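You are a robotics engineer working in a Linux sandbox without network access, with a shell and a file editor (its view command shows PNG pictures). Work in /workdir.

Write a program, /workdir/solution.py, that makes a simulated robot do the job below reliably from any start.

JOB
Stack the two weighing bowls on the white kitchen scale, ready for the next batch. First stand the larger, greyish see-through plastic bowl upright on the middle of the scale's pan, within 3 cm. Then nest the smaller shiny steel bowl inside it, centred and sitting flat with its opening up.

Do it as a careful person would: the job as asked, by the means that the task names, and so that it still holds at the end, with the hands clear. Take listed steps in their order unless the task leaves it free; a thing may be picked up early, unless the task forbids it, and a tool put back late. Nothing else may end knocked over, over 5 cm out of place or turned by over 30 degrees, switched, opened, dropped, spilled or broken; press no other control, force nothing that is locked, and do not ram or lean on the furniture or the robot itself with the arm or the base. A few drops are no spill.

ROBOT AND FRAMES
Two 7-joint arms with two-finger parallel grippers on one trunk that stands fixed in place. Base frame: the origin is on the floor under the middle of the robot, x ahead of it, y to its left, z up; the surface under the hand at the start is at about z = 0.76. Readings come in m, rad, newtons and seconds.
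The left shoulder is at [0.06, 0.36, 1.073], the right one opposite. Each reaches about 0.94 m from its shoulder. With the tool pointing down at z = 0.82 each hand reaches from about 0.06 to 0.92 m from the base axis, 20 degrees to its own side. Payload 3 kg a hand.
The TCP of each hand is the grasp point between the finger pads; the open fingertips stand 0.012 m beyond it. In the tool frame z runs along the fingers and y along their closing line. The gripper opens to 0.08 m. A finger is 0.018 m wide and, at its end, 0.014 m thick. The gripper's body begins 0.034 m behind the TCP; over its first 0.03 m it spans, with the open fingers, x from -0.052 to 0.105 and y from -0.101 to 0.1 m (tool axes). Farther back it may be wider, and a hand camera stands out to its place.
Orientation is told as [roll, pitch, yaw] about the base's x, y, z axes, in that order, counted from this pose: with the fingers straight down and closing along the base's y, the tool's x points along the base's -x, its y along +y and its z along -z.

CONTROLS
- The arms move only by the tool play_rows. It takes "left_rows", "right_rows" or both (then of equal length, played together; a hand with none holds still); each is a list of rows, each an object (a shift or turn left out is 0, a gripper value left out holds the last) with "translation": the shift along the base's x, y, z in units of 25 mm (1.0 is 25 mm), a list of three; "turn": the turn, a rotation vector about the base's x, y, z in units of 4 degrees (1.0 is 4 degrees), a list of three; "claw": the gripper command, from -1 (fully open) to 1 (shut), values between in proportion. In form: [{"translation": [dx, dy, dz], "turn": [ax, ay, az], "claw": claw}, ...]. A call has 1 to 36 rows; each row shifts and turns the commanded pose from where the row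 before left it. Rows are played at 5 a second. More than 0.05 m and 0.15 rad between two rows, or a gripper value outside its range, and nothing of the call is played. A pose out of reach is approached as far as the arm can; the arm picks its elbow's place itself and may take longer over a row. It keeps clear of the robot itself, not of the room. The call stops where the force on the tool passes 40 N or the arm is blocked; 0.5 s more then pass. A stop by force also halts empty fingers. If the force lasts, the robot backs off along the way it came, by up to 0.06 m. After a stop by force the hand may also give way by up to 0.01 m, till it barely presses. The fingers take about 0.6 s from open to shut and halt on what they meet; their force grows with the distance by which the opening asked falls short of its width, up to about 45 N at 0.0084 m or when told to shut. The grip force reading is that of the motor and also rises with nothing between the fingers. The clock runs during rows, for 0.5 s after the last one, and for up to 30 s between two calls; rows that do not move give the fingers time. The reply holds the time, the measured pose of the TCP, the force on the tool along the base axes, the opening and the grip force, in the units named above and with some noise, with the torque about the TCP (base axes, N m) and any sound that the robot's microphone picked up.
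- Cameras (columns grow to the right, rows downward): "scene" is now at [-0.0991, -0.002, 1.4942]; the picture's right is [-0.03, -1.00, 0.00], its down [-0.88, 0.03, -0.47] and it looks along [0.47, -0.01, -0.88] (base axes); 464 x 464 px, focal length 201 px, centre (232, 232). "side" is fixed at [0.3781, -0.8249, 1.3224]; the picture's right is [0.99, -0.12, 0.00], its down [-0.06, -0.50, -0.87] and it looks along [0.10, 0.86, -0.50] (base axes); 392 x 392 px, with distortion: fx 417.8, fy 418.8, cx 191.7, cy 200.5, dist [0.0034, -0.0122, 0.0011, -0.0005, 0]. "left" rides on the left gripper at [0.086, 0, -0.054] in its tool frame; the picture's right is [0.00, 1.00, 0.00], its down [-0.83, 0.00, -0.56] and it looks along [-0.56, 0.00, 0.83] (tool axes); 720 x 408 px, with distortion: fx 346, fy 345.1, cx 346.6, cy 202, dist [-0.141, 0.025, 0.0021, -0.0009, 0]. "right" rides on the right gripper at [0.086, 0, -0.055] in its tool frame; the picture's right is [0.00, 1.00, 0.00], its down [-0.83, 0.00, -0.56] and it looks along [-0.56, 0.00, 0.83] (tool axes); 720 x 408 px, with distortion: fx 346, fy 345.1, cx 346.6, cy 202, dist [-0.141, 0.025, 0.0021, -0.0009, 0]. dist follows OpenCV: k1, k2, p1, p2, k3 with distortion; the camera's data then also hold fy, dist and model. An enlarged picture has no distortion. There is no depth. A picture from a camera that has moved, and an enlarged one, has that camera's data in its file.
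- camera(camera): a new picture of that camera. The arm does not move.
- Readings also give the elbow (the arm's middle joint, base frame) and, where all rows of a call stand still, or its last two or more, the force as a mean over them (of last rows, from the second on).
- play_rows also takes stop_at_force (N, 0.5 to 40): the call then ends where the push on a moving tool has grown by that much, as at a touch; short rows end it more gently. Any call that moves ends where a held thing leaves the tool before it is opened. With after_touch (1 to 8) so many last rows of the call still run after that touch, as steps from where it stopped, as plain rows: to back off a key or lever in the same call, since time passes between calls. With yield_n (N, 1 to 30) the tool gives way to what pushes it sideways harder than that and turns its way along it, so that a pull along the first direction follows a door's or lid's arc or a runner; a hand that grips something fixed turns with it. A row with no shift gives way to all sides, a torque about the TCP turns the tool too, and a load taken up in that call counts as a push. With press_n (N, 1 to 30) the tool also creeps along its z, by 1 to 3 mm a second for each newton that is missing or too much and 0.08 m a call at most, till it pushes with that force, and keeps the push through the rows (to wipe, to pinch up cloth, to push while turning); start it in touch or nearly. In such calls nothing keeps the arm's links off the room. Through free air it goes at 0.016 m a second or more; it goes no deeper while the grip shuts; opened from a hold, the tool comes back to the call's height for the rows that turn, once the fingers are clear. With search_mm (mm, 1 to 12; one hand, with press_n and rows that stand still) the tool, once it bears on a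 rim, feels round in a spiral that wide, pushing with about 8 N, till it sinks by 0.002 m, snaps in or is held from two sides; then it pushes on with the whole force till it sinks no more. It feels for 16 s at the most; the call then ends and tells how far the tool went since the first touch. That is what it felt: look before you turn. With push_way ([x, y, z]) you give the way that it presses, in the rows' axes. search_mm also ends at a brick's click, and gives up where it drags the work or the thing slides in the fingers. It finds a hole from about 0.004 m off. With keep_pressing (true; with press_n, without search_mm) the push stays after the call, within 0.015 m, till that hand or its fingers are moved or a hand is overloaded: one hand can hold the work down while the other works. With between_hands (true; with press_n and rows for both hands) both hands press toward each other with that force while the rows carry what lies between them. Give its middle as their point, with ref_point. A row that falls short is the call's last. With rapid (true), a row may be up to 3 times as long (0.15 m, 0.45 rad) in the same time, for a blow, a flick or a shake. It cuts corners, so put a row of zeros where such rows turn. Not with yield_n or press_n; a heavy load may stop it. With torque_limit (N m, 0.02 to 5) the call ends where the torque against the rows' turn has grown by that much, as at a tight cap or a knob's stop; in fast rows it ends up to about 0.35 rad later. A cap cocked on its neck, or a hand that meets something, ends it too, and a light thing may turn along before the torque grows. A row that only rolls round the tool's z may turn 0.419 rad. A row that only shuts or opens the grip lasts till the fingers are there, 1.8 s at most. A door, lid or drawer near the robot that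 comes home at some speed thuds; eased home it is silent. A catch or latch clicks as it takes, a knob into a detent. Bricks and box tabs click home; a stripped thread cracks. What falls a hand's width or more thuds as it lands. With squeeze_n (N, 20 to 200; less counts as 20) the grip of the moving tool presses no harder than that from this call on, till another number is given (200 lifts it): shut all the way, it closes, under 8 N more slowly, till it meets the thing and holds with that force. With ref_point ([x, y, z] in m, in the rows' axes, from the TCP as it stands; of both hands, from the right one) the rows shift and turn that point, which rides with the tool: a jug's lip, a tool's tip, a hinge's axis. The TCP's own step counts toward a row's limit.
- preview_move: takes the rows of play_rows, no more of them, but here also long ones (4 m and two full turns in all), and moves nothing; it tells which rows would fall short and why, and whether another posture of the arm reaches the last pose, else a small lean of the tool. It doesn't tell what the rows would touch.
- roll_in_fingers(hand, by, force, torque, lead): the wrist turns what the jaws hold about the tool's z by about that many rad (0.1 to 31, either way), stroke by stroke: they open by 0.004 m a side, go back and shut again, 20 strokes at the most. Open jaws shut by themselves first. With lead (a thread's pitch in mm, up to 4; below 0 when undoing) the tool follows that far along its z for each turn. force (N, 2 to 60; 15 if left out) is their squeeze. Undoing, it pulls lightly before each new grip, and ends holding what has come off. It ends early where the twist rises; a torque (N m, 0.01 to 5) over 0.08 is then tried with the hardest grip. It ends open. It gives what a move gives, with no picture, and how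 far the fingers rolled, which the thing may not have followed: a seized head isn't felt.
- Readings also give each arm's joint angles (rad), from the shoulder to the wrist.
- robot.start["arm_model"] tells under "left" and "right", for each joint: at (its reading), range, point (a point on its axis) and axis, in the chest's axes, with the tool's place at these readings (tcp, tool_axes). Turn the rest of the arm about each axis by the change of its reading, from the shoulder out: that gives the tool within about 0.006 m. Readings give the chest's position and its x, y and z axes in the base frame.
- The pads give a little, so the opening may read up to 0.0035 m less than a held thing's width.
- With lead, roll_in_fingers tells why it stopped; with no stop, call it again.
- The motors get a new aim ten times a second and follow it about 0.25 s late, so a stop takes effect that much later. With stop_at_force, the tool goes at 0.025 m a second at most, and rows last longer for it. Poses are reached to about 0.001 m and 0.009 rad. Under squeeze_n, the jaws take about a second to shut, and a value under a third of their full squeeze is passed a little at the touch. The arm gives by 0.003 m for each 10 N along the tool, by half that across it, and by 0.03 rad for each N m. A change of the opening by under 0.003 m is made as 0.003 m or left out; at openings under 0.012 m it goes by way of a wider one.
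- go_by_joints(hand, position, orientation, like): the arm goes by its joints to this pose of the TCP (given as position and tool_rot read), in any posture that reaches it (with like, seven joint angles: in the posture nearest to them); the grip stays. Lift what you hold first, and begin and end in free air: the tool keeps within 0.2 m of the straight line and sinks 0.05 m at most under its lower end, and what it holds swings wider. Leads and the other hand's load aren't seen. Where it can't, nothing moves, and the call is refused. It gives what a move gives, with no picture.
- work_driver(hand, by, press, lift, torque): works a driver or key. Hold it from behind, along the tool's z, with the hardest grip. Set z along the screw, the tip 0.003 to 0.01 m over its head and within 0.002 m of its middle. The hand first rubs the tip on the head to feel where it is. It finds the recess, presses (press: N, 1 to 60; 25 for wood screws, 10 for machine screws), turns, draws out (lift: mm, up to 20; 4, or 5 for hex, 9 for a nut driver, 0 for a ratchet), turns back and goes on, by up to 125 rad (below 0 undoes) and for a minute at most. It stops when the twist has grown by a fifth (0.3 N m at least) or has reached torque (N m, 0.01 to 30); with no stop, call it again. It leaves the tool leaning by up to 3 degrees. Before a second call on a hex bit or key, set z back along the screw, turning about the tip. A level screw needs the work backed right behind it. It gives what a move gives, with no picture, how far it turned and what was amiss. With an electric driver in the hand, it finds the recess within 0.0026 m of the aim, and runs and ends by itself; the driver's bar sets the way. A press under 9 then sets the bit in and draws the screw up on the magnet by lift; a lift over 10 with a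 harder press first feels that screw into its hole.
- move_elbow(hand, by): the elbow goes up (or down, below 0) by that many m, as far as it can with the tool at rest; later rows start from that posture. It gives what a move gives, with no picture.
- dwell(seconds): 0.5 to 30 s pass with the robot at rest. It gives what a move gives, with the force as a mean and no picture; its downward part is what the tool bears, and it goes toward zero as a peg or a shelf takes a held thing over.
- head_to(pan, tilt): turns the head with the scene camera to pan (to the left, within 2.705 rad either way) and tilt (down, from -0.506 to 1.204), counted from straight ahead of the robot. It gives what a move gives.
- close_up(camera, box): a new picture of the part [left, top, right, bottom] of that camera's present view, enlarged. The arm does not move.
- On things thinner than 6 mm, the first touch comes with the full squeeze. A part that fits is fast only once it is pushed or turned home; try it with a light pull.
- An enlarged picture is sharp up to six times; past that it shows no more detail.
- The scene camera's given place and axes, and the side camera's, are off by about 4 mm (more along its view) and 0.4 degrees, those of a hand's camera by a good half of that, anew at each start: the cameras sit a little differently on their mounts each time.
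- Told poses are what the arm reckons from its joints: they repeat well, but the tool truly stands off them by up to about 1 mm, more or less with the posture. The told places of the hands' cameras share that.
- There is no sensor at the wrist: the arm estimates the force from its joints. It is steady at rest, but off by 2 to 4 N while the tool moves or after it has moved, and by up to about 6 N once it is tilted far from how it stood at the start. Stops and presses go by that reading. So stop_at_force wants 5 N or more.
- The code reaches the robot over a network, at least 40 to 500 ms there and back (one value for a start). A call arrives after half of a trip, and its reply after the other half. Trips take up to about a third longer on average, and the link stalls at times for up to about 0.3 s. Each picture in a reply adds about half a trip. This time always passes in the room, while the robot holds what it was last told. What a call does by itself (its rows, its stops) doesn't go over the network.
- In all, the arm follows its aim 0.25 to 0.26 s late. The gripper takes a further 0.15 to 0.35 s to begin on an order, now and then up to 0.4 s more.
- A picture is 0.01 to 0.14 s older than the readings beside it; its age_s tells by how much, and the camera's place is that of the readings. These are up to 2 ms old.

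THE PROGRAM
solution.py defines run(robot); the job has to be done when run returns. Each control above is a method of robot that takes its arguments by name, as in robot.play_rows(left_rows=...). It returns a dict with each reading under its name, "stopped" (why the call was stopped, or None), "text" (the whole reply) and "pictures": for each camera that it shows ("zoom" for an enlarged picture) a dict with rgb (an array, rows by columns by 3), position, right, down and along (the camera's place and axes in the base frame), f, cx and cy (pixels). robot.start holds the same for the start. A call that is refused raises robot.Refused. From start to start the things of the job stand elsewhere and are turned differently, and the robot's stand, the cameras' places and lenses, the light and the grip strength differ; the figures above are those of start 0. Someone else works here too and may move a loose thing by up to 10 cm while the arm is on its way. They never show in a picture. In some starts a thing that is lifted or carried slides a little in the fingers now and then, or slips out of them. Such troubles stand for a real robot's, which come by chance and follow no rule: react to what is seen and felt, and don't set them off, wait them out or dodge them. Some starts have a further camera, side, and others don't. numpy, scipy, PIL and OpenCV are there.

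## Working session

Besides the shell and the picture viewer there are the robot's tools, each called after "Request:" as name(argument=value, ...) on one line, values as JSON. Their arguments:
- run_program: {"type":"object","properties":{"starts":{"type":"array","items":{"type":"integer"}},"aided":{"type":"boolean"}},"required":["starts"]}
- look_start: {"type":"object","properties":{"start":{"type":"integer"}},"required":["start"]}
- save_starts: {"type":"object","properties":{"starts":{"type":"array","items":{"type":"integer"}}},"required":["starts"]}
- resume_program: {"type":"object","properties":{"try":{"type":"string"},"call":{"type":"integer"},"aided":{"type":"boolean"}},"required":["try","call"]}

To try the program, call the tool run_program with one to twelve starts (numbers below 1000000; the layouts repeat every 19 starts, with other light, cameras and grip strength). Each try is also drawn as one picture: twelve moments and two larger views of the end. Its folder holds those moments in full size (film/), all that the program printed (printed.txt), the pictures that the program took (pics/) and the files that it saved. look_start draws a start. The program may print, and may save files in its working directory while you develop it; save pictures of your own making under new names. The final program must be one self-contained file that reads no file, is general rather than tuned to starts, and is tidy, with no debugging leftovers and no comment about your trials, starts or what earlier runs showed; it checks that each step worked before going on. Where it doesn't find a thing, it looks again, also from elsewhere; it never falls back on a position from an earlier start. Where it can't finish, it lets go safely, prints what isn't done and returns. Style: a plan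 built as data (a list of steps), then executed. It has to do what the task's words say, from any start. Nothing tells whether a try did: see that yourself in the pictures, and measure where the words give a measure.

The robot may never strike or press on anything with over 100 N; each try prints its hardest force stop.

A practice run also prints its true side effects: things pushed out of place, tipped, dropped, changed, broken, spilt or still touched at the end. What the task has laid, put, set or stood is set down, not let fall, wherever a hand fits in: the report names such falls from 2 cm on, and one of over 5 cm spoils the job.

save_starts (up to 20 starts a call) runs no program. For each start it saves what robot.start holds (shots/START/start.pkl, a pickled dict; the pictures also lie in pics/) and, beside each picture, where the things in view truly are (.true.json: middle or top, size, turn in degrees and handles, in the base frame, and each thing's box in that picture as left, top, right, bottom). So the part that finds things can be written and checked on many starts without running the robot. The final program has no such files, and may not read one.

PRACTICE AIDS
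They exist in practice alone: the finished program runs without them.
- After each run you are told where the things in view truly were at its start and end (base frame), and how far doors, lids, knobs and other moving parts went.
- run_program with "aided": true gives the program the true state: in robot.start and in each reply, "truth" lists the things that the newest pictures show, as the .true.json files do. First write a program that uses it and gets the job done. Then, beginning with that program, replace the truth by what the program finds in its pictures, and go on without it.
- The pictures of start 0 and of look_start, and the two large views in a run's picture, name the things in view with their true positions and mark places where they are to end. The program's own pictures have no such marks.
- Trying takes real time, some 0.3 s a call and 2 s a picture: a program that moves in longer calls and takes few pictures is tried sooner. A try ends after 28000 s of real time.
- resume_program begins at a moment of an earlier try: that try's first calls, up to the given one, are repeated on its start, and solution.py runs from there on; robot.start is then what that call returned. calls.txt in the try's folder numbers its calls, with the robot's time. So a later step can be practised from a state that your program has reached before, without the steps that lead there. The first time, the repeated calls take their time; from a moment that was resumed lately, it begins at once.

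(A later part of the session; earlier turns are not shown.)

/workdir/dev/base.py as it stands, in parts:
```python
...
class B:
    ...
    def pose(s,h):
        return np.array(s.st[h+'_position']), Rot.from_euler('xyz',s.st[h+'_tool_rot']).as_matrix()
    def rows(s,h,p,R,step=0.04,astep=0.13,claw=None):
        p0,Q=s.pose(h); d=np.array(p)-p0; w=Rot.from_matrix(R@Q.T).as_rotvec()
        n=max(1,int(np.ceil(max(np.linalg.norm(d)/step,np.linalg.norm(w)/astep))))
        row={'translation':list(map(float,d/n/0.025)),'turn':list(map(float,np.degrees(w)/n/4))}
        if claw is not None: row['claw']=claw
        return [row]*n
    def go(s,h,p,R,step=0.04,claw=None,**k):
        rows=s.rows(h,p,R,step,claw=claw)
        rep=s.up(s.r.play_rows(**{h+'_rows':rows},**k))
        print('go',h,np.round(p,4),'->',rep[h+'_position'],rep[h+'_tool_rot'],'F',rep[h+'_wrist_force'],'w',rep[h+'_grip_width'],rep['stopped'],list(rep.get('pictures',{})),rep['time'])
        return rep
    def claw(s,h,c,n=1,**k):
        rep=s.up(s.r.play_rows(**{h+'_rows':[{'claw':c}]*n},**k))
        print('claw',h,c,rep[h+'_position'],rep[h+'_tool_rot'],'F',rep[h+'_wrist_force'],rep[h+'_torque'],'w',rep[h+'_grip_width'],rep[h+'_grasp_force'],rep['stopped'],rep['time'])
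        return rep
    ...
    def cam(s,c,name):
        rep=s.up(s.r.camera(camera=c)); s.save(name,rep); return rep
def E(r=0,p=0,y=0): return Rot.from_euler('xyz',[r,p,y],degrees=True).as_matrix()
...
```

View /workdir/dev/a.png

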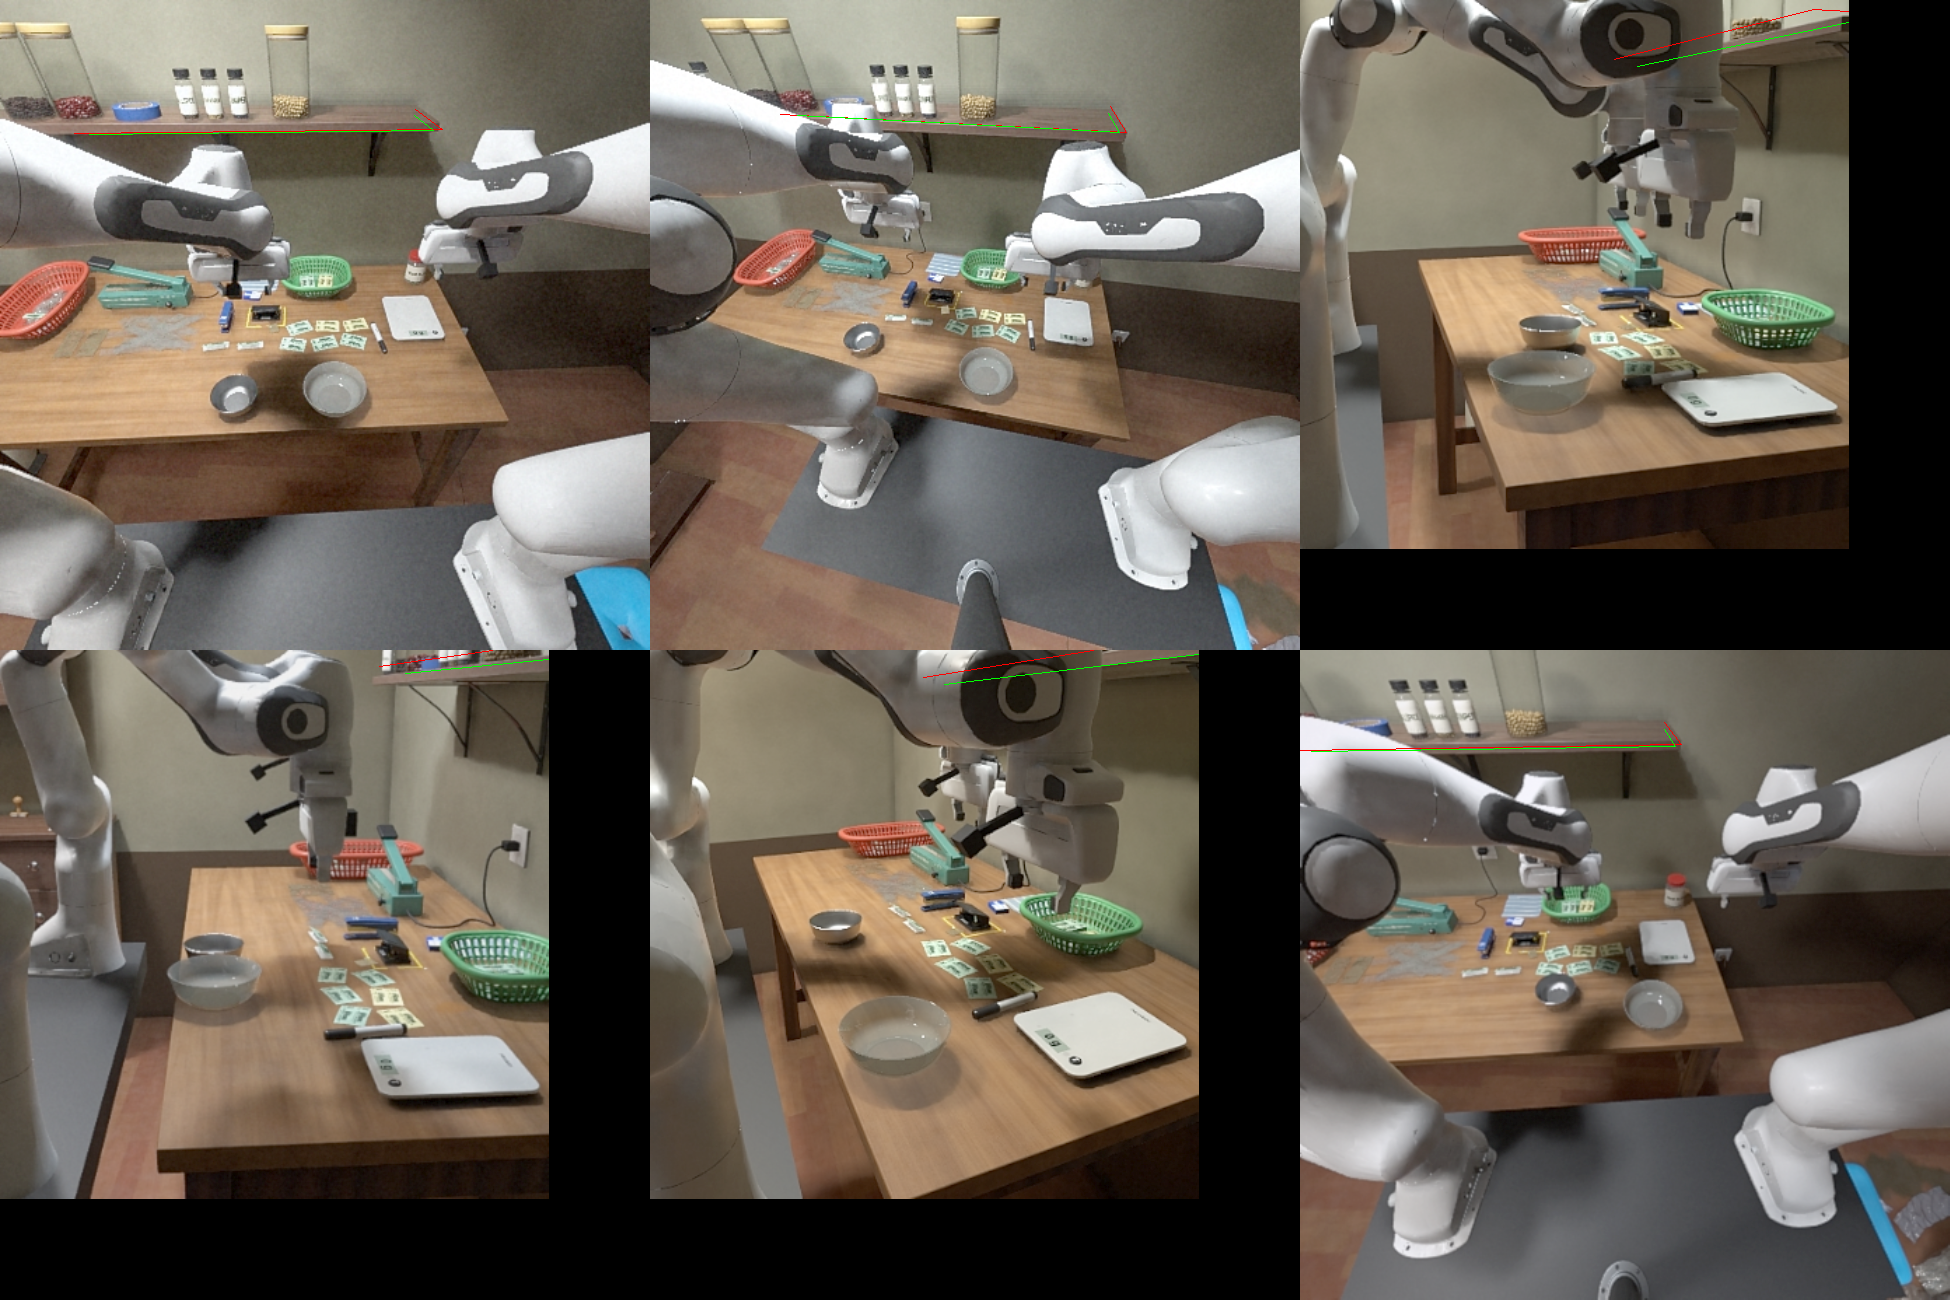

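```bash
cd /workdir; cat dev/base.py > solution.py; cat >> solution.py <<'E'
UP=np.array([0,0,1.])
BOWL={'plastic bowl':dict(r=0.0805,h=0.061,t=18.5,depth=0.008),'steel bowl':dict(r=0.0585,h=0.051,t=16.5,depth=0.002)}
SH={'left':np.array([0.06,0.36]),'right':np.array([0.06,-0.36])}
def grip(name,foot,side,yaw):
    k=BOWL[name]; Y=E(0,0,yaw); R=Y@E(side*k['t'],0,0); z=R@-UP
    return foot+Y@[0,-side*k['r'],k['h']]+z*k['depth'],R,z
def run(robot):
    b=B(robot); T={}
    def note(rep):
        for t in rep['truth']:
            if t['name'] in BOWL: T[t['name']]=np.array([*t['centre'][:2],t['centre'][2]-BOWL[t['name']]['h']/2]); T[t['name']+'t']=t['tilt']
            if t['name']=='kitchen scale pan': T['pan']=np.array(t['top'])
    def look(h,tag):
        b.n+=1
        rep=b.cam(h,f'{b.n:02d}_{tag}'); note(rep)
        print('  #',tag,rep['time'],{k[:5]+k[-1]:np.round(v,3).tolist() for k,v in T.items()},'tcp',rep[h+'_position'],rep[h+'_grip_width'])
    note(robot.start)
    def ok(h,poses):
        p0,Q=b.pose(h); rows=[]
        for p,R in poses:
            rows.append({'translation':list(map(float,(p-p0)/0.025)),'turn':list(map(float,np.degrees(Rot.from_matrix(R@Q.T).as_rotvec())/4))}); p0,Q=p,R
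        t=robot.preview_move(**{h+'_rows':rows})['text']; 
        if 'every' not in t: print('  no:',t[:150])
        return 'every' in t
    b.go('right',[0.40,-0.2,1.07],E(0,20,0)); b.go('left',[0.40,0.36,1.07],E(0,20,0))
    look('right','survey'); look('left','survey')
    b.go('right',T['pan']+[-0.1,0,0.25],E()); look('right','scale')
    PARK={'left':[0.38,0.62,1.1],'right':[0.38,-0.62,1.1]}
    for name in BOWL:
      for attempt in range(3):
        k=BOWL[name]
        goal=T['pan'] if name[0]=='p' else T['plastic bowl']+[0,0,0.007]
        h='right' if np.linalg.norm(T[name][:2]-SH['right'])<0.84 else 'left'
        o='left' if h=='right' else 'right'; side=1 if h=='right' else -1
        b.go(o,PARK[o],E())
        gy=-20 if h=='right' else 45
        for yaw in (0,-20,20,-40,40,60):
            g,R,z=grip(name,T[name],side,side*yaw); g2,R2,z2=grip(name,goal,side,gy)
            if ok(h,[(g-z*0.12,R),(g,R),(g+UP*0.04,R),(g2+UP*0.06,R2),(g2,R2)]): break
        yaw*=side
        print('## hand',h,'yaw',yaw)
        for back,tag in ((0.12,'hover'),(0.035,'near')):
          for i in range(3):
            was=T[name].copy()
            g,R,z=grip(name,T[name],side,yaw)
            b.go(h,g-z*back,R,claw=0.1); look(h,tag+'_'+name[0])
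            if np.linalg.norm(was-T[name])<0.004: break
            print('## MOVED',name,T[name]-was)
        g,R,z=grip(name,T[name],side,yaw)
        b.go(h,g,R,step=0.005,stop_at_force=6); look(h,'in_'+name[0])
        b.claw(h,1)
        b.go(h,g+UP*0.035,R,step=0.012); look(h,'held_'+name[0])
        if b.st[h+'_grip_width']>0.001:
            g2,R2,z2=grip(name,goal,side,gy)
            if name[0]=='s':
                d=(g-g2)*[1,1,0]; L=np.linalg.norm(d); mid=g2+d/L*0.2; mid[2]=g[2]+0.035
                rep=b.go(h,mid,R2,step=0.025); look(h,'held_'+name[0])
                if not rep['stopped']: rep=b.go(h,[*mid[:2],g2[2]+0.068],R2,step=0.02); look(h,'high_'+name[0])
                if not rep['stopped']: rep=b.go(h,g2+UP*0.068,R2,step=0.025); look(h,'over_'+name[0])
                if not rep['stopped']: rep=b.go(h,g2+UP*0.015,R2,step=0.015); look(h,'low_'+name[0])
            else:
                rep=b.go(h,g2+UP*0.017,R2,step=0.025); look(h,'over_'+name[0])
        if b.st[h+'_grip_width']<0.001:
            print('## DROPPED',name); robot.dwell(seconds=1); look(h,'dropped_'+name[0])
            b.go(h,b.pose(h)[0]+UP*0.1,b.pose(h)[1]); look(h,'dropped_'+name[0]); continue
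        b.go(h,g2-UP*0.003,R2,step=0.004,stop_at_force=5); look(h,'down_'+name[0])
        b.claw(h,0.4 if name[0]=='p' else 0.69)
        b.go(h,b.pose(h)[0]-z2*0.03,R2,step=0.01)
        b.go(h,b.pose(h)[0]-z2*0.09,R2,claw=-1); look(h,'check_'+name[0])
        break
E
cp solution.py dev/collect.py
```

```text
(no output)
```

Request:
run_program(starts=[1,2,3,4,5,6,7,8,9,10,11,12], aided=true)

```text
start 1: the program crashed; ended at 4 s after 3 calls; force stops 0; side effects: none; picture: runs/004_start1/film.png
truly, at the start (base frame, m): plastic bowl middle [0.359, 0.001, 0.79], turned 175.0 degrees; kitchen scale pan top [0.668, -0.2, 0.778], turned -90.0 degrees; steel bowl middle [0.436, 0.464, 0.785], turned 174.0 degrees; punch lever middle [0.687, 0.3, 0.799], turned to -0.0 degrees (shut 0.0, open 22.0); stapler arm middle [0.671, 0.43, 0.8], turned to -0.0 degrees (shut 0.0, open 4.0); hole punch middle [0.69, 0.3, 0.77], turned -90.0 degrees; sachet offcut middle [0.629, 0.272, 0.761], its own corners [[0.605, 0.279, 0.761], [0.615, 0.251, 0.761], [0.653, 0.264, 0.761], [0.642, 0.292, 0.761]], 100% lying open; staple magazine middle [0.671, 0.43, 0.785], turned to -0.0 degrees (shut 0.0, open 7.0); folded label card middle [0.55, 0.34, 0.765], its own corners [[0.54, 0.378, 0.774], [0.545, 0.301, 0.774], [0.541, 0.3, 0.761], [0.536, 0.378, 0.761]], 62% lying open; label card middle [0.625, 0.185, 0.761], its own corners [[0.586, 0.211, 0.761], [0.616, 0.139, 0.76], [0.664, 0.158, 0.76], [0.635, 0.231, 0.761]], 100% lying open; stapler middle [0.67, 0.43, 0.775], turned 180.0 degrees; label card middle [0.55, 0.205, 0.761], its own corners [[0.533, 0.248, 0.76], [0.517, 0.172, 0.76], [0.567, 0.161, 0.76], [0.584, 0.237, 0.76]], 100%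 lying open; folded label card middle [0.551, 0.448, 0.765], its own corners [[0.538, 0.485, 0.774], [0.549, 0.408, 0.774], [0.545, 0.407, 0.762], [0.534, 0.485, 0.762]], 61% lying open; staple box middle [0.8, 0.36, 0.767], turned -100.0 degrees; label card middle [0.55, 0.105, 0.761], its own corners [[0.515, 0.136, 0.76], [0.534, 0.061, 0.76], [0.585, 0.073, 0.76], [0.566, 0.149, 0.76]], 100% lying open; kitchen scale middle [0.65, -0.2, 0.769], turned -90.0 degrees
truly, at the end (base frame, m): plastic bowl middle [0.359, 0.001, 0.79], turned 175.0 degrees; kitchen scale pan top [0.668, -0.2, 0.778], turned -90.0 degrees; steel bowl middle [0.436, 0.464, 0.785], turned 174.0 degrees; kitchen scale tare button middle [0.564, -0.255, 0.779], slid to -0.0 (shut 0.0, open 0.002); folded label card middle [0.55, 0.34, 0.765], its own corners [[0.54, 0.378, 0.774], [0.545, 0.301, 0.774], [0.541, 0.3, 0.761], [0.536, 0.378, 0.761]], 62% lying open; folded label card middle [0.551, 0.448, 0.765], its own corners [[0.538, 0.485, 0.774], [0.549, 0.408, 0.774], [0.545, 0.407, 0.762], [0.534, 0.485, 0.762]], 61% lying open; marker pen middle [0.56, -0.07, 0.769], turned -172.0 degrees; label card middle [0.55, 0.205, 0.761], its own corners [[0.533, 0.248, 0.76], [0.517, 0.172, 0.76], [0.567, 0.161, 0.76], [0.584, 0.237, 0.76]], 100% lying open; stapler arm middle [0.671, 0.43, 0.8], turned to -0.0 degrees (shut 0.0, open 4.0); kitchen scale middle [0.65, -0.2, 0.769], turned -90.0 degrees; sachet offcut middle [0.629, 0.272, 0.761], its own corners [[0.605, 0.279, 0.761], [0.615, 0.251, 0.761], [0.653, 0.264, 0.761], [0.642, 0.292, 0.761]], 100% lying open; punch pins middle [0.681, 0.3, 0.795], slid to -0.0 (shut 0.0, open 0.008); punch lever middle [0.687, 0.3, 0.799], turned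 to -0.0 degrees (shut 0.0, open 22.0); staple magazine middle [0.671, 0.43, 0.785], turned to -0.0 degrees (shut 0.0, open 7.0); label card middle [0.555, 0.012, 0.762], its own corners [[0.544, 0.057, 0.76], [0.517, -0.016, 0.76], [0.566, -0.034, 0.76], [0.593, 0.039, 0.76]], 100% lying open; stapler middle [0.67, 0.43, 0.775], turned 180.0 degrees
truly, parts that move: punch lever turns from 0 (shut) to 22 (open) degrees: -0 at the start, -0 to -0 on the way, -0 at the end; stapler arm turns from 0 (shut) to 4 (open) degrees: -0 at the start, -0 to -0 on the way, -0 at the end; staple magazine turns from 0 (shut) to 7 (open) degrees: -0 at the start, -0 to -0 on the way, -0 at the end; kitchen scale tare button slides from 0 (shut) to 2 (open) mm: -0 at the start, -0 to -0 on the way, -0 at the end; punch pins slides from 0 (shut) to 8 (open) mm: -0 at the start, -0 to -0 on the way, -0 at the end
go right [ 0.4  -0.2   1.07] -> [0.3994, -0.2004, 1.0704] [0.001, 0.349, -0.003] F [1.0, -0.4, -1.6] w 0.08 None [] 1.9
go left [0.4  0.36 1.07] -> [0.3997, 0.3599, 1.0698] [0.001, 0.344, 0.0] F [1.1, 0.8, 1.5] w 0.08 None [] 3.7
Traceback (most recent call last):
  File "solution.py", line 59, in run
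    look('right','survey'); look('left','survey')
    ~~~~^^^^^^^^^^^^^^^^^^
  File "solution.py", line 49, in look
    print('  #',tag,rep['time'],{k[:5]+k[-1]:np.round(v,3).tolist() for k,v in T.items()},'tcp',rep[h+'_position'],rep[h+'_grip_width'])
                    ~~~^^^^^^^^
KeyError: 'time'

start 2: the program crashed; ended at 3 s after 3 calls; force stops 0; side effects: none; picture: runs/004_start2/film.png
truly, at the start (base frame, m): plastic bowl middle [0.307, 0.063, 0.79], turned 67.0 degrees; kitchen scale pan top [0.618, -0.2, 0.778], turned -90.0 degrees; steel bowl middle [0.363, 0.503, 0.785], turned -99.0 degrees; marker pen middle [0.51, -0.07, 0.769], turned -172.0 degrees; stapler arm middle [0.621, 0.43, 0.8], turned to -0.0 degrees (shut 0.0, open 4.0); label card middle [0.505, 0.012, 0.762], its own corners [[0.494, 0.057, 0.76], [0.467, -0.016, 0.76], [0.516, -0.033, 0.76], [0.543, 0.04, 0.76]], 100% lying open; punch lever middle [0.637, 0.3, 0.799], turned to -0.0 degrees (shut 0.0, open 22.0); punch pins middle [0.631, 0.3, 0.795], slid to -0.0 (shut 0.0, open 0.008); folded label card middle [0.5, 0.34, 0.765], its own corners [[0.489, 0.379, 0.774], [0.495, 0.301, 0.774], [0.491, 0.301, 0.761], [0.486, 0.378, 0.761]], 62% lying open; staple magazine middle [0.621, 0.43, 0.785], turned to -0.0 degrees (shut 0.0, open 7.0); spice jar middle [0.76, 0.371, 1.38], turned -90.0 degrees; folded label card middle [0.501, 0.448, 0.765], its own corners [[0.488, 0.485, 0.774], [0.499, 0.408, 0.774], [0.495, 0.408, 0.762], [0.484, 0.485, 0.762]], 61% lying open; spice jar middle [0.76, 0.434, 1.38], turned -90.0 degrees; spice jar middle [0.76, 0.308, 1.38], turned -90.0 degrees; stapler middle [0.62, 0.43, 0.775], turned -180.0 degrees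; label card middle [0.582, -0.005, 0.761], its own corners [[0.549, 0.028, 0.76], [0.564, -0.048, 0.76], [0.615, -0.038, 0.76], [0.6, 0.038, 0.76]], 100% lying open
truly, at the end (base frame, m): plastic bowl middle [0.307, 0.063, 0.79], turned 67.0 degrees; kitchen scale pan top [0.618, -0.2, 0.778], turned -90.0 degrees; steel bowl middle [0.363, 0.503, 0.785], turned -99.0 degrees; kitchen scale tare button middle [0.514, -0.255, 0.779], slid to -0.0 (shut 0.0, open 0.002); folded label card middle [0.5, 0.34, 0.765], its own corners [[0.489, 0.379, 0.774], [0.495, 0.301, 0.774], [0.491, 0.301, 0.761], [0.486, 0.378, 0.761]], 62% lying open; folded label card middle [0.501, 0.448, 0.765], its own corners [[0.488, 0.485, 0.774], [0.499, 0.408, 0.774], [0.495, 0.408, 0.762], [0.484, 0.485, 0.762]], 61% lying open; marker pen middle [0.51, -0.07, 0.769], turned -172.0 degrees; stapler arm middle [0.621, 0.43, 0.8], turned to -0.0 degrees (shut 0.0, open 4.0); label card middle [0.5, 0.205, 0.761], its own corners [[0.483, 0.248, 0.76], [0.466, 0.172, 0.76], [0.517, 0.161, 0.76], [0.534, 0.238, 0.76]], 100% lying open; kitchen scale middle [0.6, -0.2, 0.769], turned -90.0 degrees; punch pins middle [0.631, 0.3, 0.795], slid to -0.0 (shut 0.0, open 0.008); punch lever middle [0.637, 0.3, 0.799], turned to -0.0 degrees (shut 0.0, open 22.0); staple magazine middle [0.621, 0.43, 0.785], turned to -0.0 degrees (shut 0.0, open 7.0); sachet offcut middle [0.579, 0.272, 0.761], its own corners [[0.555, 0.279, 0.761], [0.565, 0.251, 0.761], [0.602, 0.264, 0.761], [0.592, 0.293, 0.761]], 100% lying open; stapler middle [0.62, 0.43, 0.775], turned -180.0 degrees; label card middle [0.505, 0.012, 0.762], its own corners [[0.494, 0.057, 0.76], [0.467, -0.016, 0.76], [0.516, -0.033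, 0.76], [0.543, 0.04, 0.76]], 100% lying open
truly, parts that move: stapler arm turns from 0 (shut) to 4 (open) degrees: -0 at the start, -0 to -0 on the way, -0 at the end; punch lever turns from 0 (shut) to 22 (open) degrees: -0 at the start, -0 to -0 on the way, -0 at the end; punch pins slides from 0 (shut) to 8 (open) mm: -0 at the start, -0 to -0 on the way, -0 at the end; staple magazine turns from 0 (shut) to 7 (open) degrees: -0 at the start, -0 to -0 on the way, -0 at the end; kitchen scale tare button slides from 0 (shut) to 2 (open) mm: -0 at the start, -0 to -0 on the way, -0 at the end
go right [ 0.4  -0.2   1.07] -> [0.3992, -0.1998, 1.0705] [0.005, 0.346, 0.002] F [-0.3, 2.1, 1.4] w 0.0801 None [] 1.4
go left [0.4  0.36 1.07] -> [0.4001, 0.3599, 1.0702] [-0.002, 0.347, -0.002] F [2.5, -2.2, 0.7] w 0.0801 None [] 2.7
Traceback (most recent call last):
  File "solution.py", line 59, in run
    look('right','survey'); look('left','survey')
    ~~~~^^^^^^^^^^^^^^^^^^
  File "solution.py", line 49, in look
    print('  #',tag,rep['time'],{k[:5]+k[-1]:np.round(v,3).tolist() for k,v in T.items()},'tcp',rep[h+'_position'],rep[h+'_grip_width'])
                    ~~~^^^^^^^^
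KeyError: 'time'

start 3: the program crashed; ended at 4 s after 3 calls; force stops 0; side effects: none; picture: runs/004_start3/film.png
truly, at the start (base frame, m): plastic bowl middle [0.401, -0.115, 0.79], turned -43.0 degrees; kitchen scale pan top [0.718, -0.2, 0.778], turned -90.0 degrees; steel bowl middle [0.481, 0.166, 0.785], turned 152.0 degrees; label card middle [0.6, 0.105, 0.761], its own corners [[0.565, 0.136, 0.76], [0.584, 0.061, 0.76], [0.635, 0.074, 0.76], [0.616, 0.149, 0.76]], 100% lying open; label card middle [0.68, 0.09, 0.762], its own corners [[0.658, 0.131, 0.76], [0.65, 0.054, 0.76], [0.702, 0.049, 0.76], [0.71, 0.126, 0.76]], 100% lying open; label card middle [0.675, 0.185, 0.761], its own corners [[0.636, 0.211, 0.761], [0.665, 0.139, 0.76], [0.714, 0.159, 0.76], [0.684, 0.231, 0.761]], 100% lying open; label card middle [0.6, 0.205, 0.761], its own corners [[0.583, 0.248, 0.76], [0.566, 0.172, 0.76], [0.617, 0.161, 0.76], [0.634, 0.238, 0.76]], 100% lying open; label card middle [0.605, 0.012, 0.762], its own corners [[0.594, 0.057, 0.76], [0.567, -0.016, 0.76], [0.616, -0.033, 0.76], [0.643, 0.04, 0.76]], 100% lying open; label card middle [0.682, -0.005, 0.761], its own corners [[0.649, 0.028, 0.76], [0.664, -0.048, 0.76], [0.715, -0.038, 0.76], [0.7, 0.038, 0.76]], 100% lying open; kitchen scale tare button middle [0.614, -0.255, 0.779], slid to -0.0 (shut 0.0, open 0.002); sachet offcut middle [0.679, 0.272, 0.761], its own corners [[0.655, 0.279, 0.761], [0.665, 0.251, 0.761], [0.702, 0.264, 0.761], [0.692, 0.293, 0.761]], 100% lying open; punch lever middle [0.737, 0.3, 0.799], turned to -0.0 degrees (shut 0.0, open 22.0); marker pen middle [0.61, -0.07, 0.769], turned -172.0 degrees; punch pins middle [0.731, 0.3,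 0.795], slid to -0.0 (shut 0.0, open 0.008); hole punch middle [0.74, 0.3, 0.77], turned -90.0 degrees; folded label card middle [0.6, 0.34, 0.765], its own corners [[0.589, 0.379, 0.774], [0.595, 0.301, 0.774], [0.591, 0.301, 0.761], [0.586, 0.378, 0.761]], 62% lying open
truly, at the end (base frame, m): plastic bowl middle [0.401, -0.115, 0.79], turned -43.0 degrees; kitchen scale pan top [0.718, -0.2, 0.778], turned -90.0 degrees; steel bowl middle [0.481, 0.166, 0.785], turned 152.0 degrees; kitchen scale tare button middle [0.614, -0.255, 0.779], slid to -0.0 (shut 0.0, open 0.002); folded label card middle [0.6, 0.34, 0.765], its own corners [[0.589, 0.379, 0.774], [0.595, 0.301, 0.774], [0.591, 0.301, 0.761], [0.586, 0.378, 0.761]], 62% lying open; folded label card middle [0.601, 0.448, 0.765], its own corners [[0.588, 0.485, 0.774], [0.599, 0.408, 0.774], [0.595, 0.408, 0.762], [0.584, 0.485, 0.762]], 61% lying open; marker pen middle [0.61, -0.07, 0.769], turned -172.0 degrees; label card middle [0.6, 0.205, 0.761], its own corners [[0.583, 0.248, 0.76], [0.566, 0.172, 0.76], [0.617, 0.161, 0.76], [0.634, 0.238, 0.76]], 100% lying open; kitchen scale middle [0.7, -0.2, 0.769], turned -90.0 degrees; stapler arm middle [0.721, 0.43, 0.8], turned to -0.0 degrees (shut 0.0, open 4.0); sachet offcut middle [0.679, 0.272, 0.761], its own corners [[0.655, 0.279, 0.761], [0.665, 0.251, 0.761], [0.702, 0.264, 0.761], [0.692, 0.293, 0.761]], 100% lying open; label card middle [0.605, 0.012, 0.762], its own corners [[0.594, 0.057, 0.76], [0.567, -0.016, 0.76], [0.616, -0.033, 0.76], [0.643, 0.04, 0.76]], 100% lying open; staple magazine middle [0.721, 0.43, 0.785], turned to -0.0 degrees (shut 0.0, open 7.0); punch pins middle [0.731, 0.3, 0.795], slid to -0.0 (shut 0.0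, open 0.008); punch lever middle [0.737, 0.3, 0.799], turned to -0.0 degrees (shut 0.0, open 22.0); label card middle [0.6, 0.105, 0.761], its own corners [[0.565, 0.136, 0.76], [0.584, 0.061, 0.76], [0.635, 0.074, 0.76], [0.616, 0.149, 0.76]], 100% lying open
truly, parts that move: kitchen scale tare button slides from 0 (shut) to 2 (open) mm: -0 at the start, -0 to -0 on the way, -0 at the end; punch lever turns from 0 (shut) to 22 (open) degrees: -0 at the start, -0 to -0 on the way, -0 at the end; punch pins slides from 0 (shut) to 8 (open) mm: -0 at the start, -0 to -0 on the way, -0 at the end; stapler arm turns from 0 (shut) to 4 (open) degrees: -0 at the start, -0 to -0 on the way, -0 at the end; staple magazine turns from 0 (shut) to 7 (open) degrees: -0 at the start, -0 to -0 on the way, -0 at the end
go right [ 0.4  -0.2   1.07] -> [0.3998, -0.2005, 1.0695] [-0.005, 0.342, -0.004] F [1.4, -1.3, -0.3] w 0.0801 None [] 1.6
go left [0.4  0.36 1.07] -> [0.3998, 0.3599, 1.0695] [-0.003, 0.342, -0.003] F [1.1, -1.2, -0.4] w 0.0801 None [] 4.0
Traceback (most recent call last):
  File "solution.py", line 59, in run
    look('right','survey'); look('left','survey')
    ~~~~^^^^^^^^^^^^^^^^^^
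  File "solution.py", line 49, in look
    print('  #',tag,rep['time'],{k[:5]+k[-1]:np.round(v,3).tolist() for k,v in T.items()},'tcp',rep[h+'_position'],rep[h+'_grip_width'])
                    ~~~^^^^^^^^
KeyError: 'time'

start 4: the program crashed; ended at 3 s after 3 calls; force stops 0; side effects: none; picture: runs/004_start4/film.png
truly, at the start (base frame, m): plastic bowl middle [0.386, -0.055, 0.79], turned -173.0 degrees; kitchen scale pan top [0.668, -0.2, 0.778], turned -90.0 degrees; steel bowl middle [0.374, 0.373, 0.785], turned 17.0 degrees; punch lever middle [0.687, 0.3, 0.799], turned to -0.0 degrees (shut 0.0, open 22.0); label card middle [0.55, 0.205, 0.761], its own corners [[0.533, 0.248, 0.76], [0.517, 0.172, 0.76], [0.567, 0.161, 0.76], [0.584, 0.237, 0.76]], 100% lying open; sachet offcut middle [0.629, 0.272, 0.761], its own corners [[0.605, 0.279, 0.761], [0.615, 0.251, 0.761], [0.653, 0.264, 0.761], [0.642, 0.292, 0.761]], 100% lying open; folded label card middle [0.55, 0.34, 0.765], its own corners [[0.54, 0.378, 0.774], [0.545, 0.301, 0.774], [0.541, 0.3, 0.761], [0.536, 0.378, 0.761]], 62% lying open; label card middle [0.625, 0.185, 0.761], its own corners [[0.586, 0.211, 0.761], [0.616, 0.139, 0.76], [0.664, 0.158, 0.76], [0.635, 0.231, 0.761]], 100% lying open; hole punch middle [0.69, 0.3, 0.77], turned -90.0 degrees; stapler arm middle [0.671, 0.43, 0.8], turned to -0.0 degrees (shut 0.0, open 4.0); label card middle [0.55, 0.105, 0.761], its own corners [[0.515, 0.136, 0.76], [0.534, 0.061, 0.76], [0.585, 0.073, 0.76], [0.566, 0.149, 0.76]], 100% lying open; staple magazine middle [0.671, 0.43, 0.785], turned to -0.0 degrees (shut 0.0, open 7.0); label card middle [0.63, 0.09, 0.762], its own corners [[0.608, 0.131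, 0.76], [0.6, 0.054, 0.76], [0.652, 0.048, 0.76], [0.66, 0.126, 0.76]], 100% lying open; folded label card middle [0.551, 0.448, 0.765], its own corners [[0.538, 0.485, 0.774], [0.549, 0.408, 0.774], [0.545, 0.407, 0.762], [0.534, 0.485, 0.762]], 61% lying open; stapler middle [0.67, 0.43, 0.775], turned 180.0 degrees; kitchen scale tare button middle [0.564, -0.255, 0.779], slid to -0.0 (shut 0.0, open 0.002)
truly, at the end (base frame, m): plastic bowl middle [0.386, -0.055, 0.79], turned -173.0 degrees; kitchen scale pan top [0.668, -0.2, 0.778], turned -90.0 degrees; steel bowl middle [0.374, 0.373, 0.785], turned 17.0 degrees; kitchen scale tare button middle [0.564, -0.255, 0.779], slid to -0.0 (shut 0.0, open 0.002); folded label card middle [0.55, 0.34, 0.765], its own corners [[0.54, 0.378, 0.774], [0.545, 0.301, 0.774], [0.541, 0.3, 0.761], [0.536, 0.378, 0.761]], 62% lying open; folded label card middle [0.551, 0.448, 0.765], its own corners [[0.538, 0.485, 0.774], [0.549, 0.408, 0.774], [0.545, 0.407, 0.762], [0.534, 0.485, 0.762]], 61% lying open; marker pen middle [0.56, -0.07, 0.769], turned -172.0 degrees; label card middle [0.55, 0.205, 0.761], its own corners [[0.533, 0.248, 0.76], [0.517, 0.172, 0.76], [0.567, 0.161, 0.76], [0.584, 0.237, 0.76]], 100% lying open; kitchen scale middle [0.65, -0.2, 0.769], turned -90.0 degrees; stapler arm middle [0.671, 0.43, 0.8], turned to -0.0 degrees (shut 0.0, open 4.0); sachet offcut middle [0.629, 0.272, 0.761], its own corners [[0.605, 0.279, 0.761], [0.615, 0.251, 0.761], [0.653, 0.264, 0.761], [0.642, 0.292, 0.761]], 100% lying open; punch pins middle [0.681, 0.3, 0.795], slid to -0.0 (shut 0.0, open 0.008); punch lever middle [0.687, 0.3, 0.799], turned to -0.0 degrees (shut 0.0, open 22.0); staple magazine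 middle [0.671, 0.43, 0.785], turned to -0.0 degrees (shut 0.0, open 7.0); label card middle [0.555, 0.012, 0.762], its own corners [[0.544, 0.057, 0.76], [0.517, -0.016, 0.76], [0.566, -0.034, 0.76], [0.593, 0.039, 0.76]], 100% lying open; stapler middle [0.67, 0.43, 0.775], turned 180.0 degrees
truly, parts that move: punch lever turns from 0 (shut) to 22 (open) degrees: -0 at the start, -0 to -0 on the way, -0 at the end; stapler arm turns from 0 (shut) to 4 (open) degrees: -0 at the start, -0 to -0 on the way, -0 at the end; staple magazine turns from 0 (shut) to 7 (open) degrees: -0 at the start, -0 to -0 on the way, -0 at the end; kitchen scale tare button slides from 0 (shut) to 2 (open) mm: -0 at the start, -0 to -0 on the way, -0 at the end; punch pins slides from 0 (shut) to 8 (open) mm: -0 at the start, -0 to -0 on the way, -0 at the end
go right [ 0.4  -0.2   1.07] -> [0.3992, -0.1992, 1.0702] [-0.004, 0.342, -0.004] F [-0.9, 1.1, -2.2] w 0.0799 None [] 1.4
go left [0.4  0.36 1.07] -> [0.3999, 0.3608, 1.0703] [0.0, 0.344, 0.002] F [-1.6, -1.5, 1.0] w 0.0799 None [] 3.2
Traceback (most recent call last):
  File "solution.py", line 59, in run
    look('right','survey'); look('left','survey')
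    ~~~~^^^^^^^^^^^^^^^^^^
  File "solution.py", line 49, in look
    print('  #',tag,rep['time'],{k[:5]+k[-1]:np.round(v,3).tolist() for k,v in T.items()},'tcp',rep[h+'_position'],rep[h+'_grip_width'])
                    ~~~^^^^^^^^
KeyError: 'time'

start 5: the program crashed; ended at 5 s after 3 calls; force stops 0; side effects: none; picture: runs/004_start5/film.png
truly, at the start (base frame, m): plastic bowl middle [0.335, -0.12, 0.79], turned 100.0 degrees; kitchen scale pan top [0.668, -0.3, 0.778], turned -90.0 degrees; steel bowl middle [0.412, 0.24, 0.785], turned 45.0 degrees; label card middle [0.55, 0.105, 0.761], its own corners [[0.533, 0.148, 0.76], [0.517, 0.072, 0.76], [0.567, 0.061, 0.76], [0.584, 0.137, 0.76]], 100% lying open; punch lever middle [0.687, 0.2, 0.799], turned to -0.0 degrees (shut 0.0, open 22.0); punch pins middle [0.681, 0.2, 0.795], slid to -0.0 (shut 0.0, open 0.008); label card middle [0.625, 0.085, 0.761], its own corners [[0.586, 0.111, 0.761], [0.615, 0.039, 0.76], [0.664, 0.058, 0.76], [0.635, 0.131, 0.761]], 100% lying open; sachet offcut middle [0.629, 0.172, 0.761], its own corners [[0.605, 0.179, 0.761], [0.615, 0.151, 0.761], [0.653, 0.164, 0.761], [0.642, 0.192, 0.761]], 100% lying open; label card middle [0.55, 0.005, 0.761], its own corners [[0.515, 0.036, 0.76], [0.534, -0.039, 0.76], [0.585, -0.027, 0.76], [0.566, 0.049, 0.76]], 100% lying open; folded label card middle [0.55, 0.24, 0.765], its own corners [[0.54, 0.278, 0.774], [0.545, 0.201, 0.774], [0.541, 0.2, 0.761], [0.536, 0.278, 0.761]], 62% lying open; hole punch middle [0.69, 0.2, 0.77], turned -90.0 degrees; label card middle [0.63, -0.01, 0.762], its own corners [[0.608, 0.031, 0.76], [0.6, -0.046, 0.76], [0.652, -0.052, 0.76], [0.66, 0.026, 0.76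]], 100% lying open; stapler arm middle [0.671, 0.33, 0.8], turned to -0.0 degrees (shut 0.0, open 4.0); kitchen scale tare button middle [0.564, -0.355, 0.779], slid to -0.0 (shut 0.0, open 0.002); label card middle [0.555, -0.088, 0.762], its own corners [[0.544, -0.043, 0.76], [0.517, -0.116, 0.76], [0.566, -0.134, 0.76], [0.593, -0.061, 0.76]], 100% lying open; staple magazine middle [0.671, 0.33, 0.785], turned to -0.0 degrees (shut 0.0, open 7.0)
truly, at the end (base frame, m): plastic bowl middle [0.335, -0.12, 0.79], turned 100.0 degrees; kitchen scale pan top [0.668, -0.3, 0.778], turned -90.0 degrees; steel bowl middle [0.412, 0.24, 0.785], turned 45.0 degrees; marker pen middle [0.56, -0.17, 0.769], turned -172.0 degrees; folded label card middle [0.551, 0.348, 0.765], its own corners [[0.538, 0.385, 0.774], [0.549, 0.308, 0.774], [0.545, 0.307, 0.762], [0.534, 0.385, 0.762]], 61% lying open; label card middle [0.555, -0.088, 0.762], its own corners [[0.544, -0.043, 0.76], [0.517, -0.116, 0.76], [0.566, -0.134, 0.76], [0.593, -0.061, 0.76]], 100% lying open; folded label card middle [0.55, 0.24, 0.765], its own corners [[0.54, 0.278, 0.774], [0.545, 0.201, 0.774], [0.541, 0.2, 0.761], [0.536, 0.278, 0.761]], 62% lying open; kitchen scale tare button middle [0.564, -0.355, 0.779], slid to -0.0 (shut 0.0, open 0.002); stapler arm middle [0.671, 0.33, 0.8], turned to -0.0 degrees (shut 0.0, open 4.0); sachet strip middle [0.575, 0.533, 0.764], its own corners [[0.607, 0.649, 0.761], [0.577, 0.653, 0.764], [0.544, 0.416, 0.761], [0.574, 0.412, 0.761]], 100% lying open; staple magazine middle [0.671, 0.33, 0.785], turned to -0.0 degrees (shut 0.0, open 7.0); label card middle [0.632, -0.105, 0.761], its own corners [[0.599, -0.072, 0.76], [0.614, -0.148, 0.76],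 [0.665, -0.139, 0.76], [0.65, -0.062, 0.76]], 100% lying open; label card middle [0.55, 0.005, 0.761], its own corners [[0.515, 0.036, 0.76], [0.534, -0.039, 0.76], [0.585, -0.027, 0.76], [0.566, 0.049, 0.76]], 100% lying open; kitchen scale middle [0.65, -0.3, 0.769], turned -90.0 degrees; sachet strip middle [0.59, 0.551, 0.763], its own corners [[0.567, 0.67, 0.762], [0.538, 0.66, 0.763], [0.611, 0.433, 0.762], [0.64, 0.441, 0.762]], 100% lying open; sachet strip middle [0.555, 0.582, 0.761], its own corners [[0.557, 0.703, 0.761], [0.527, 0.7, 0.761], [0.552, 0.461, 0.762], [0.582, 0.465, 0.761]], 100% lying open
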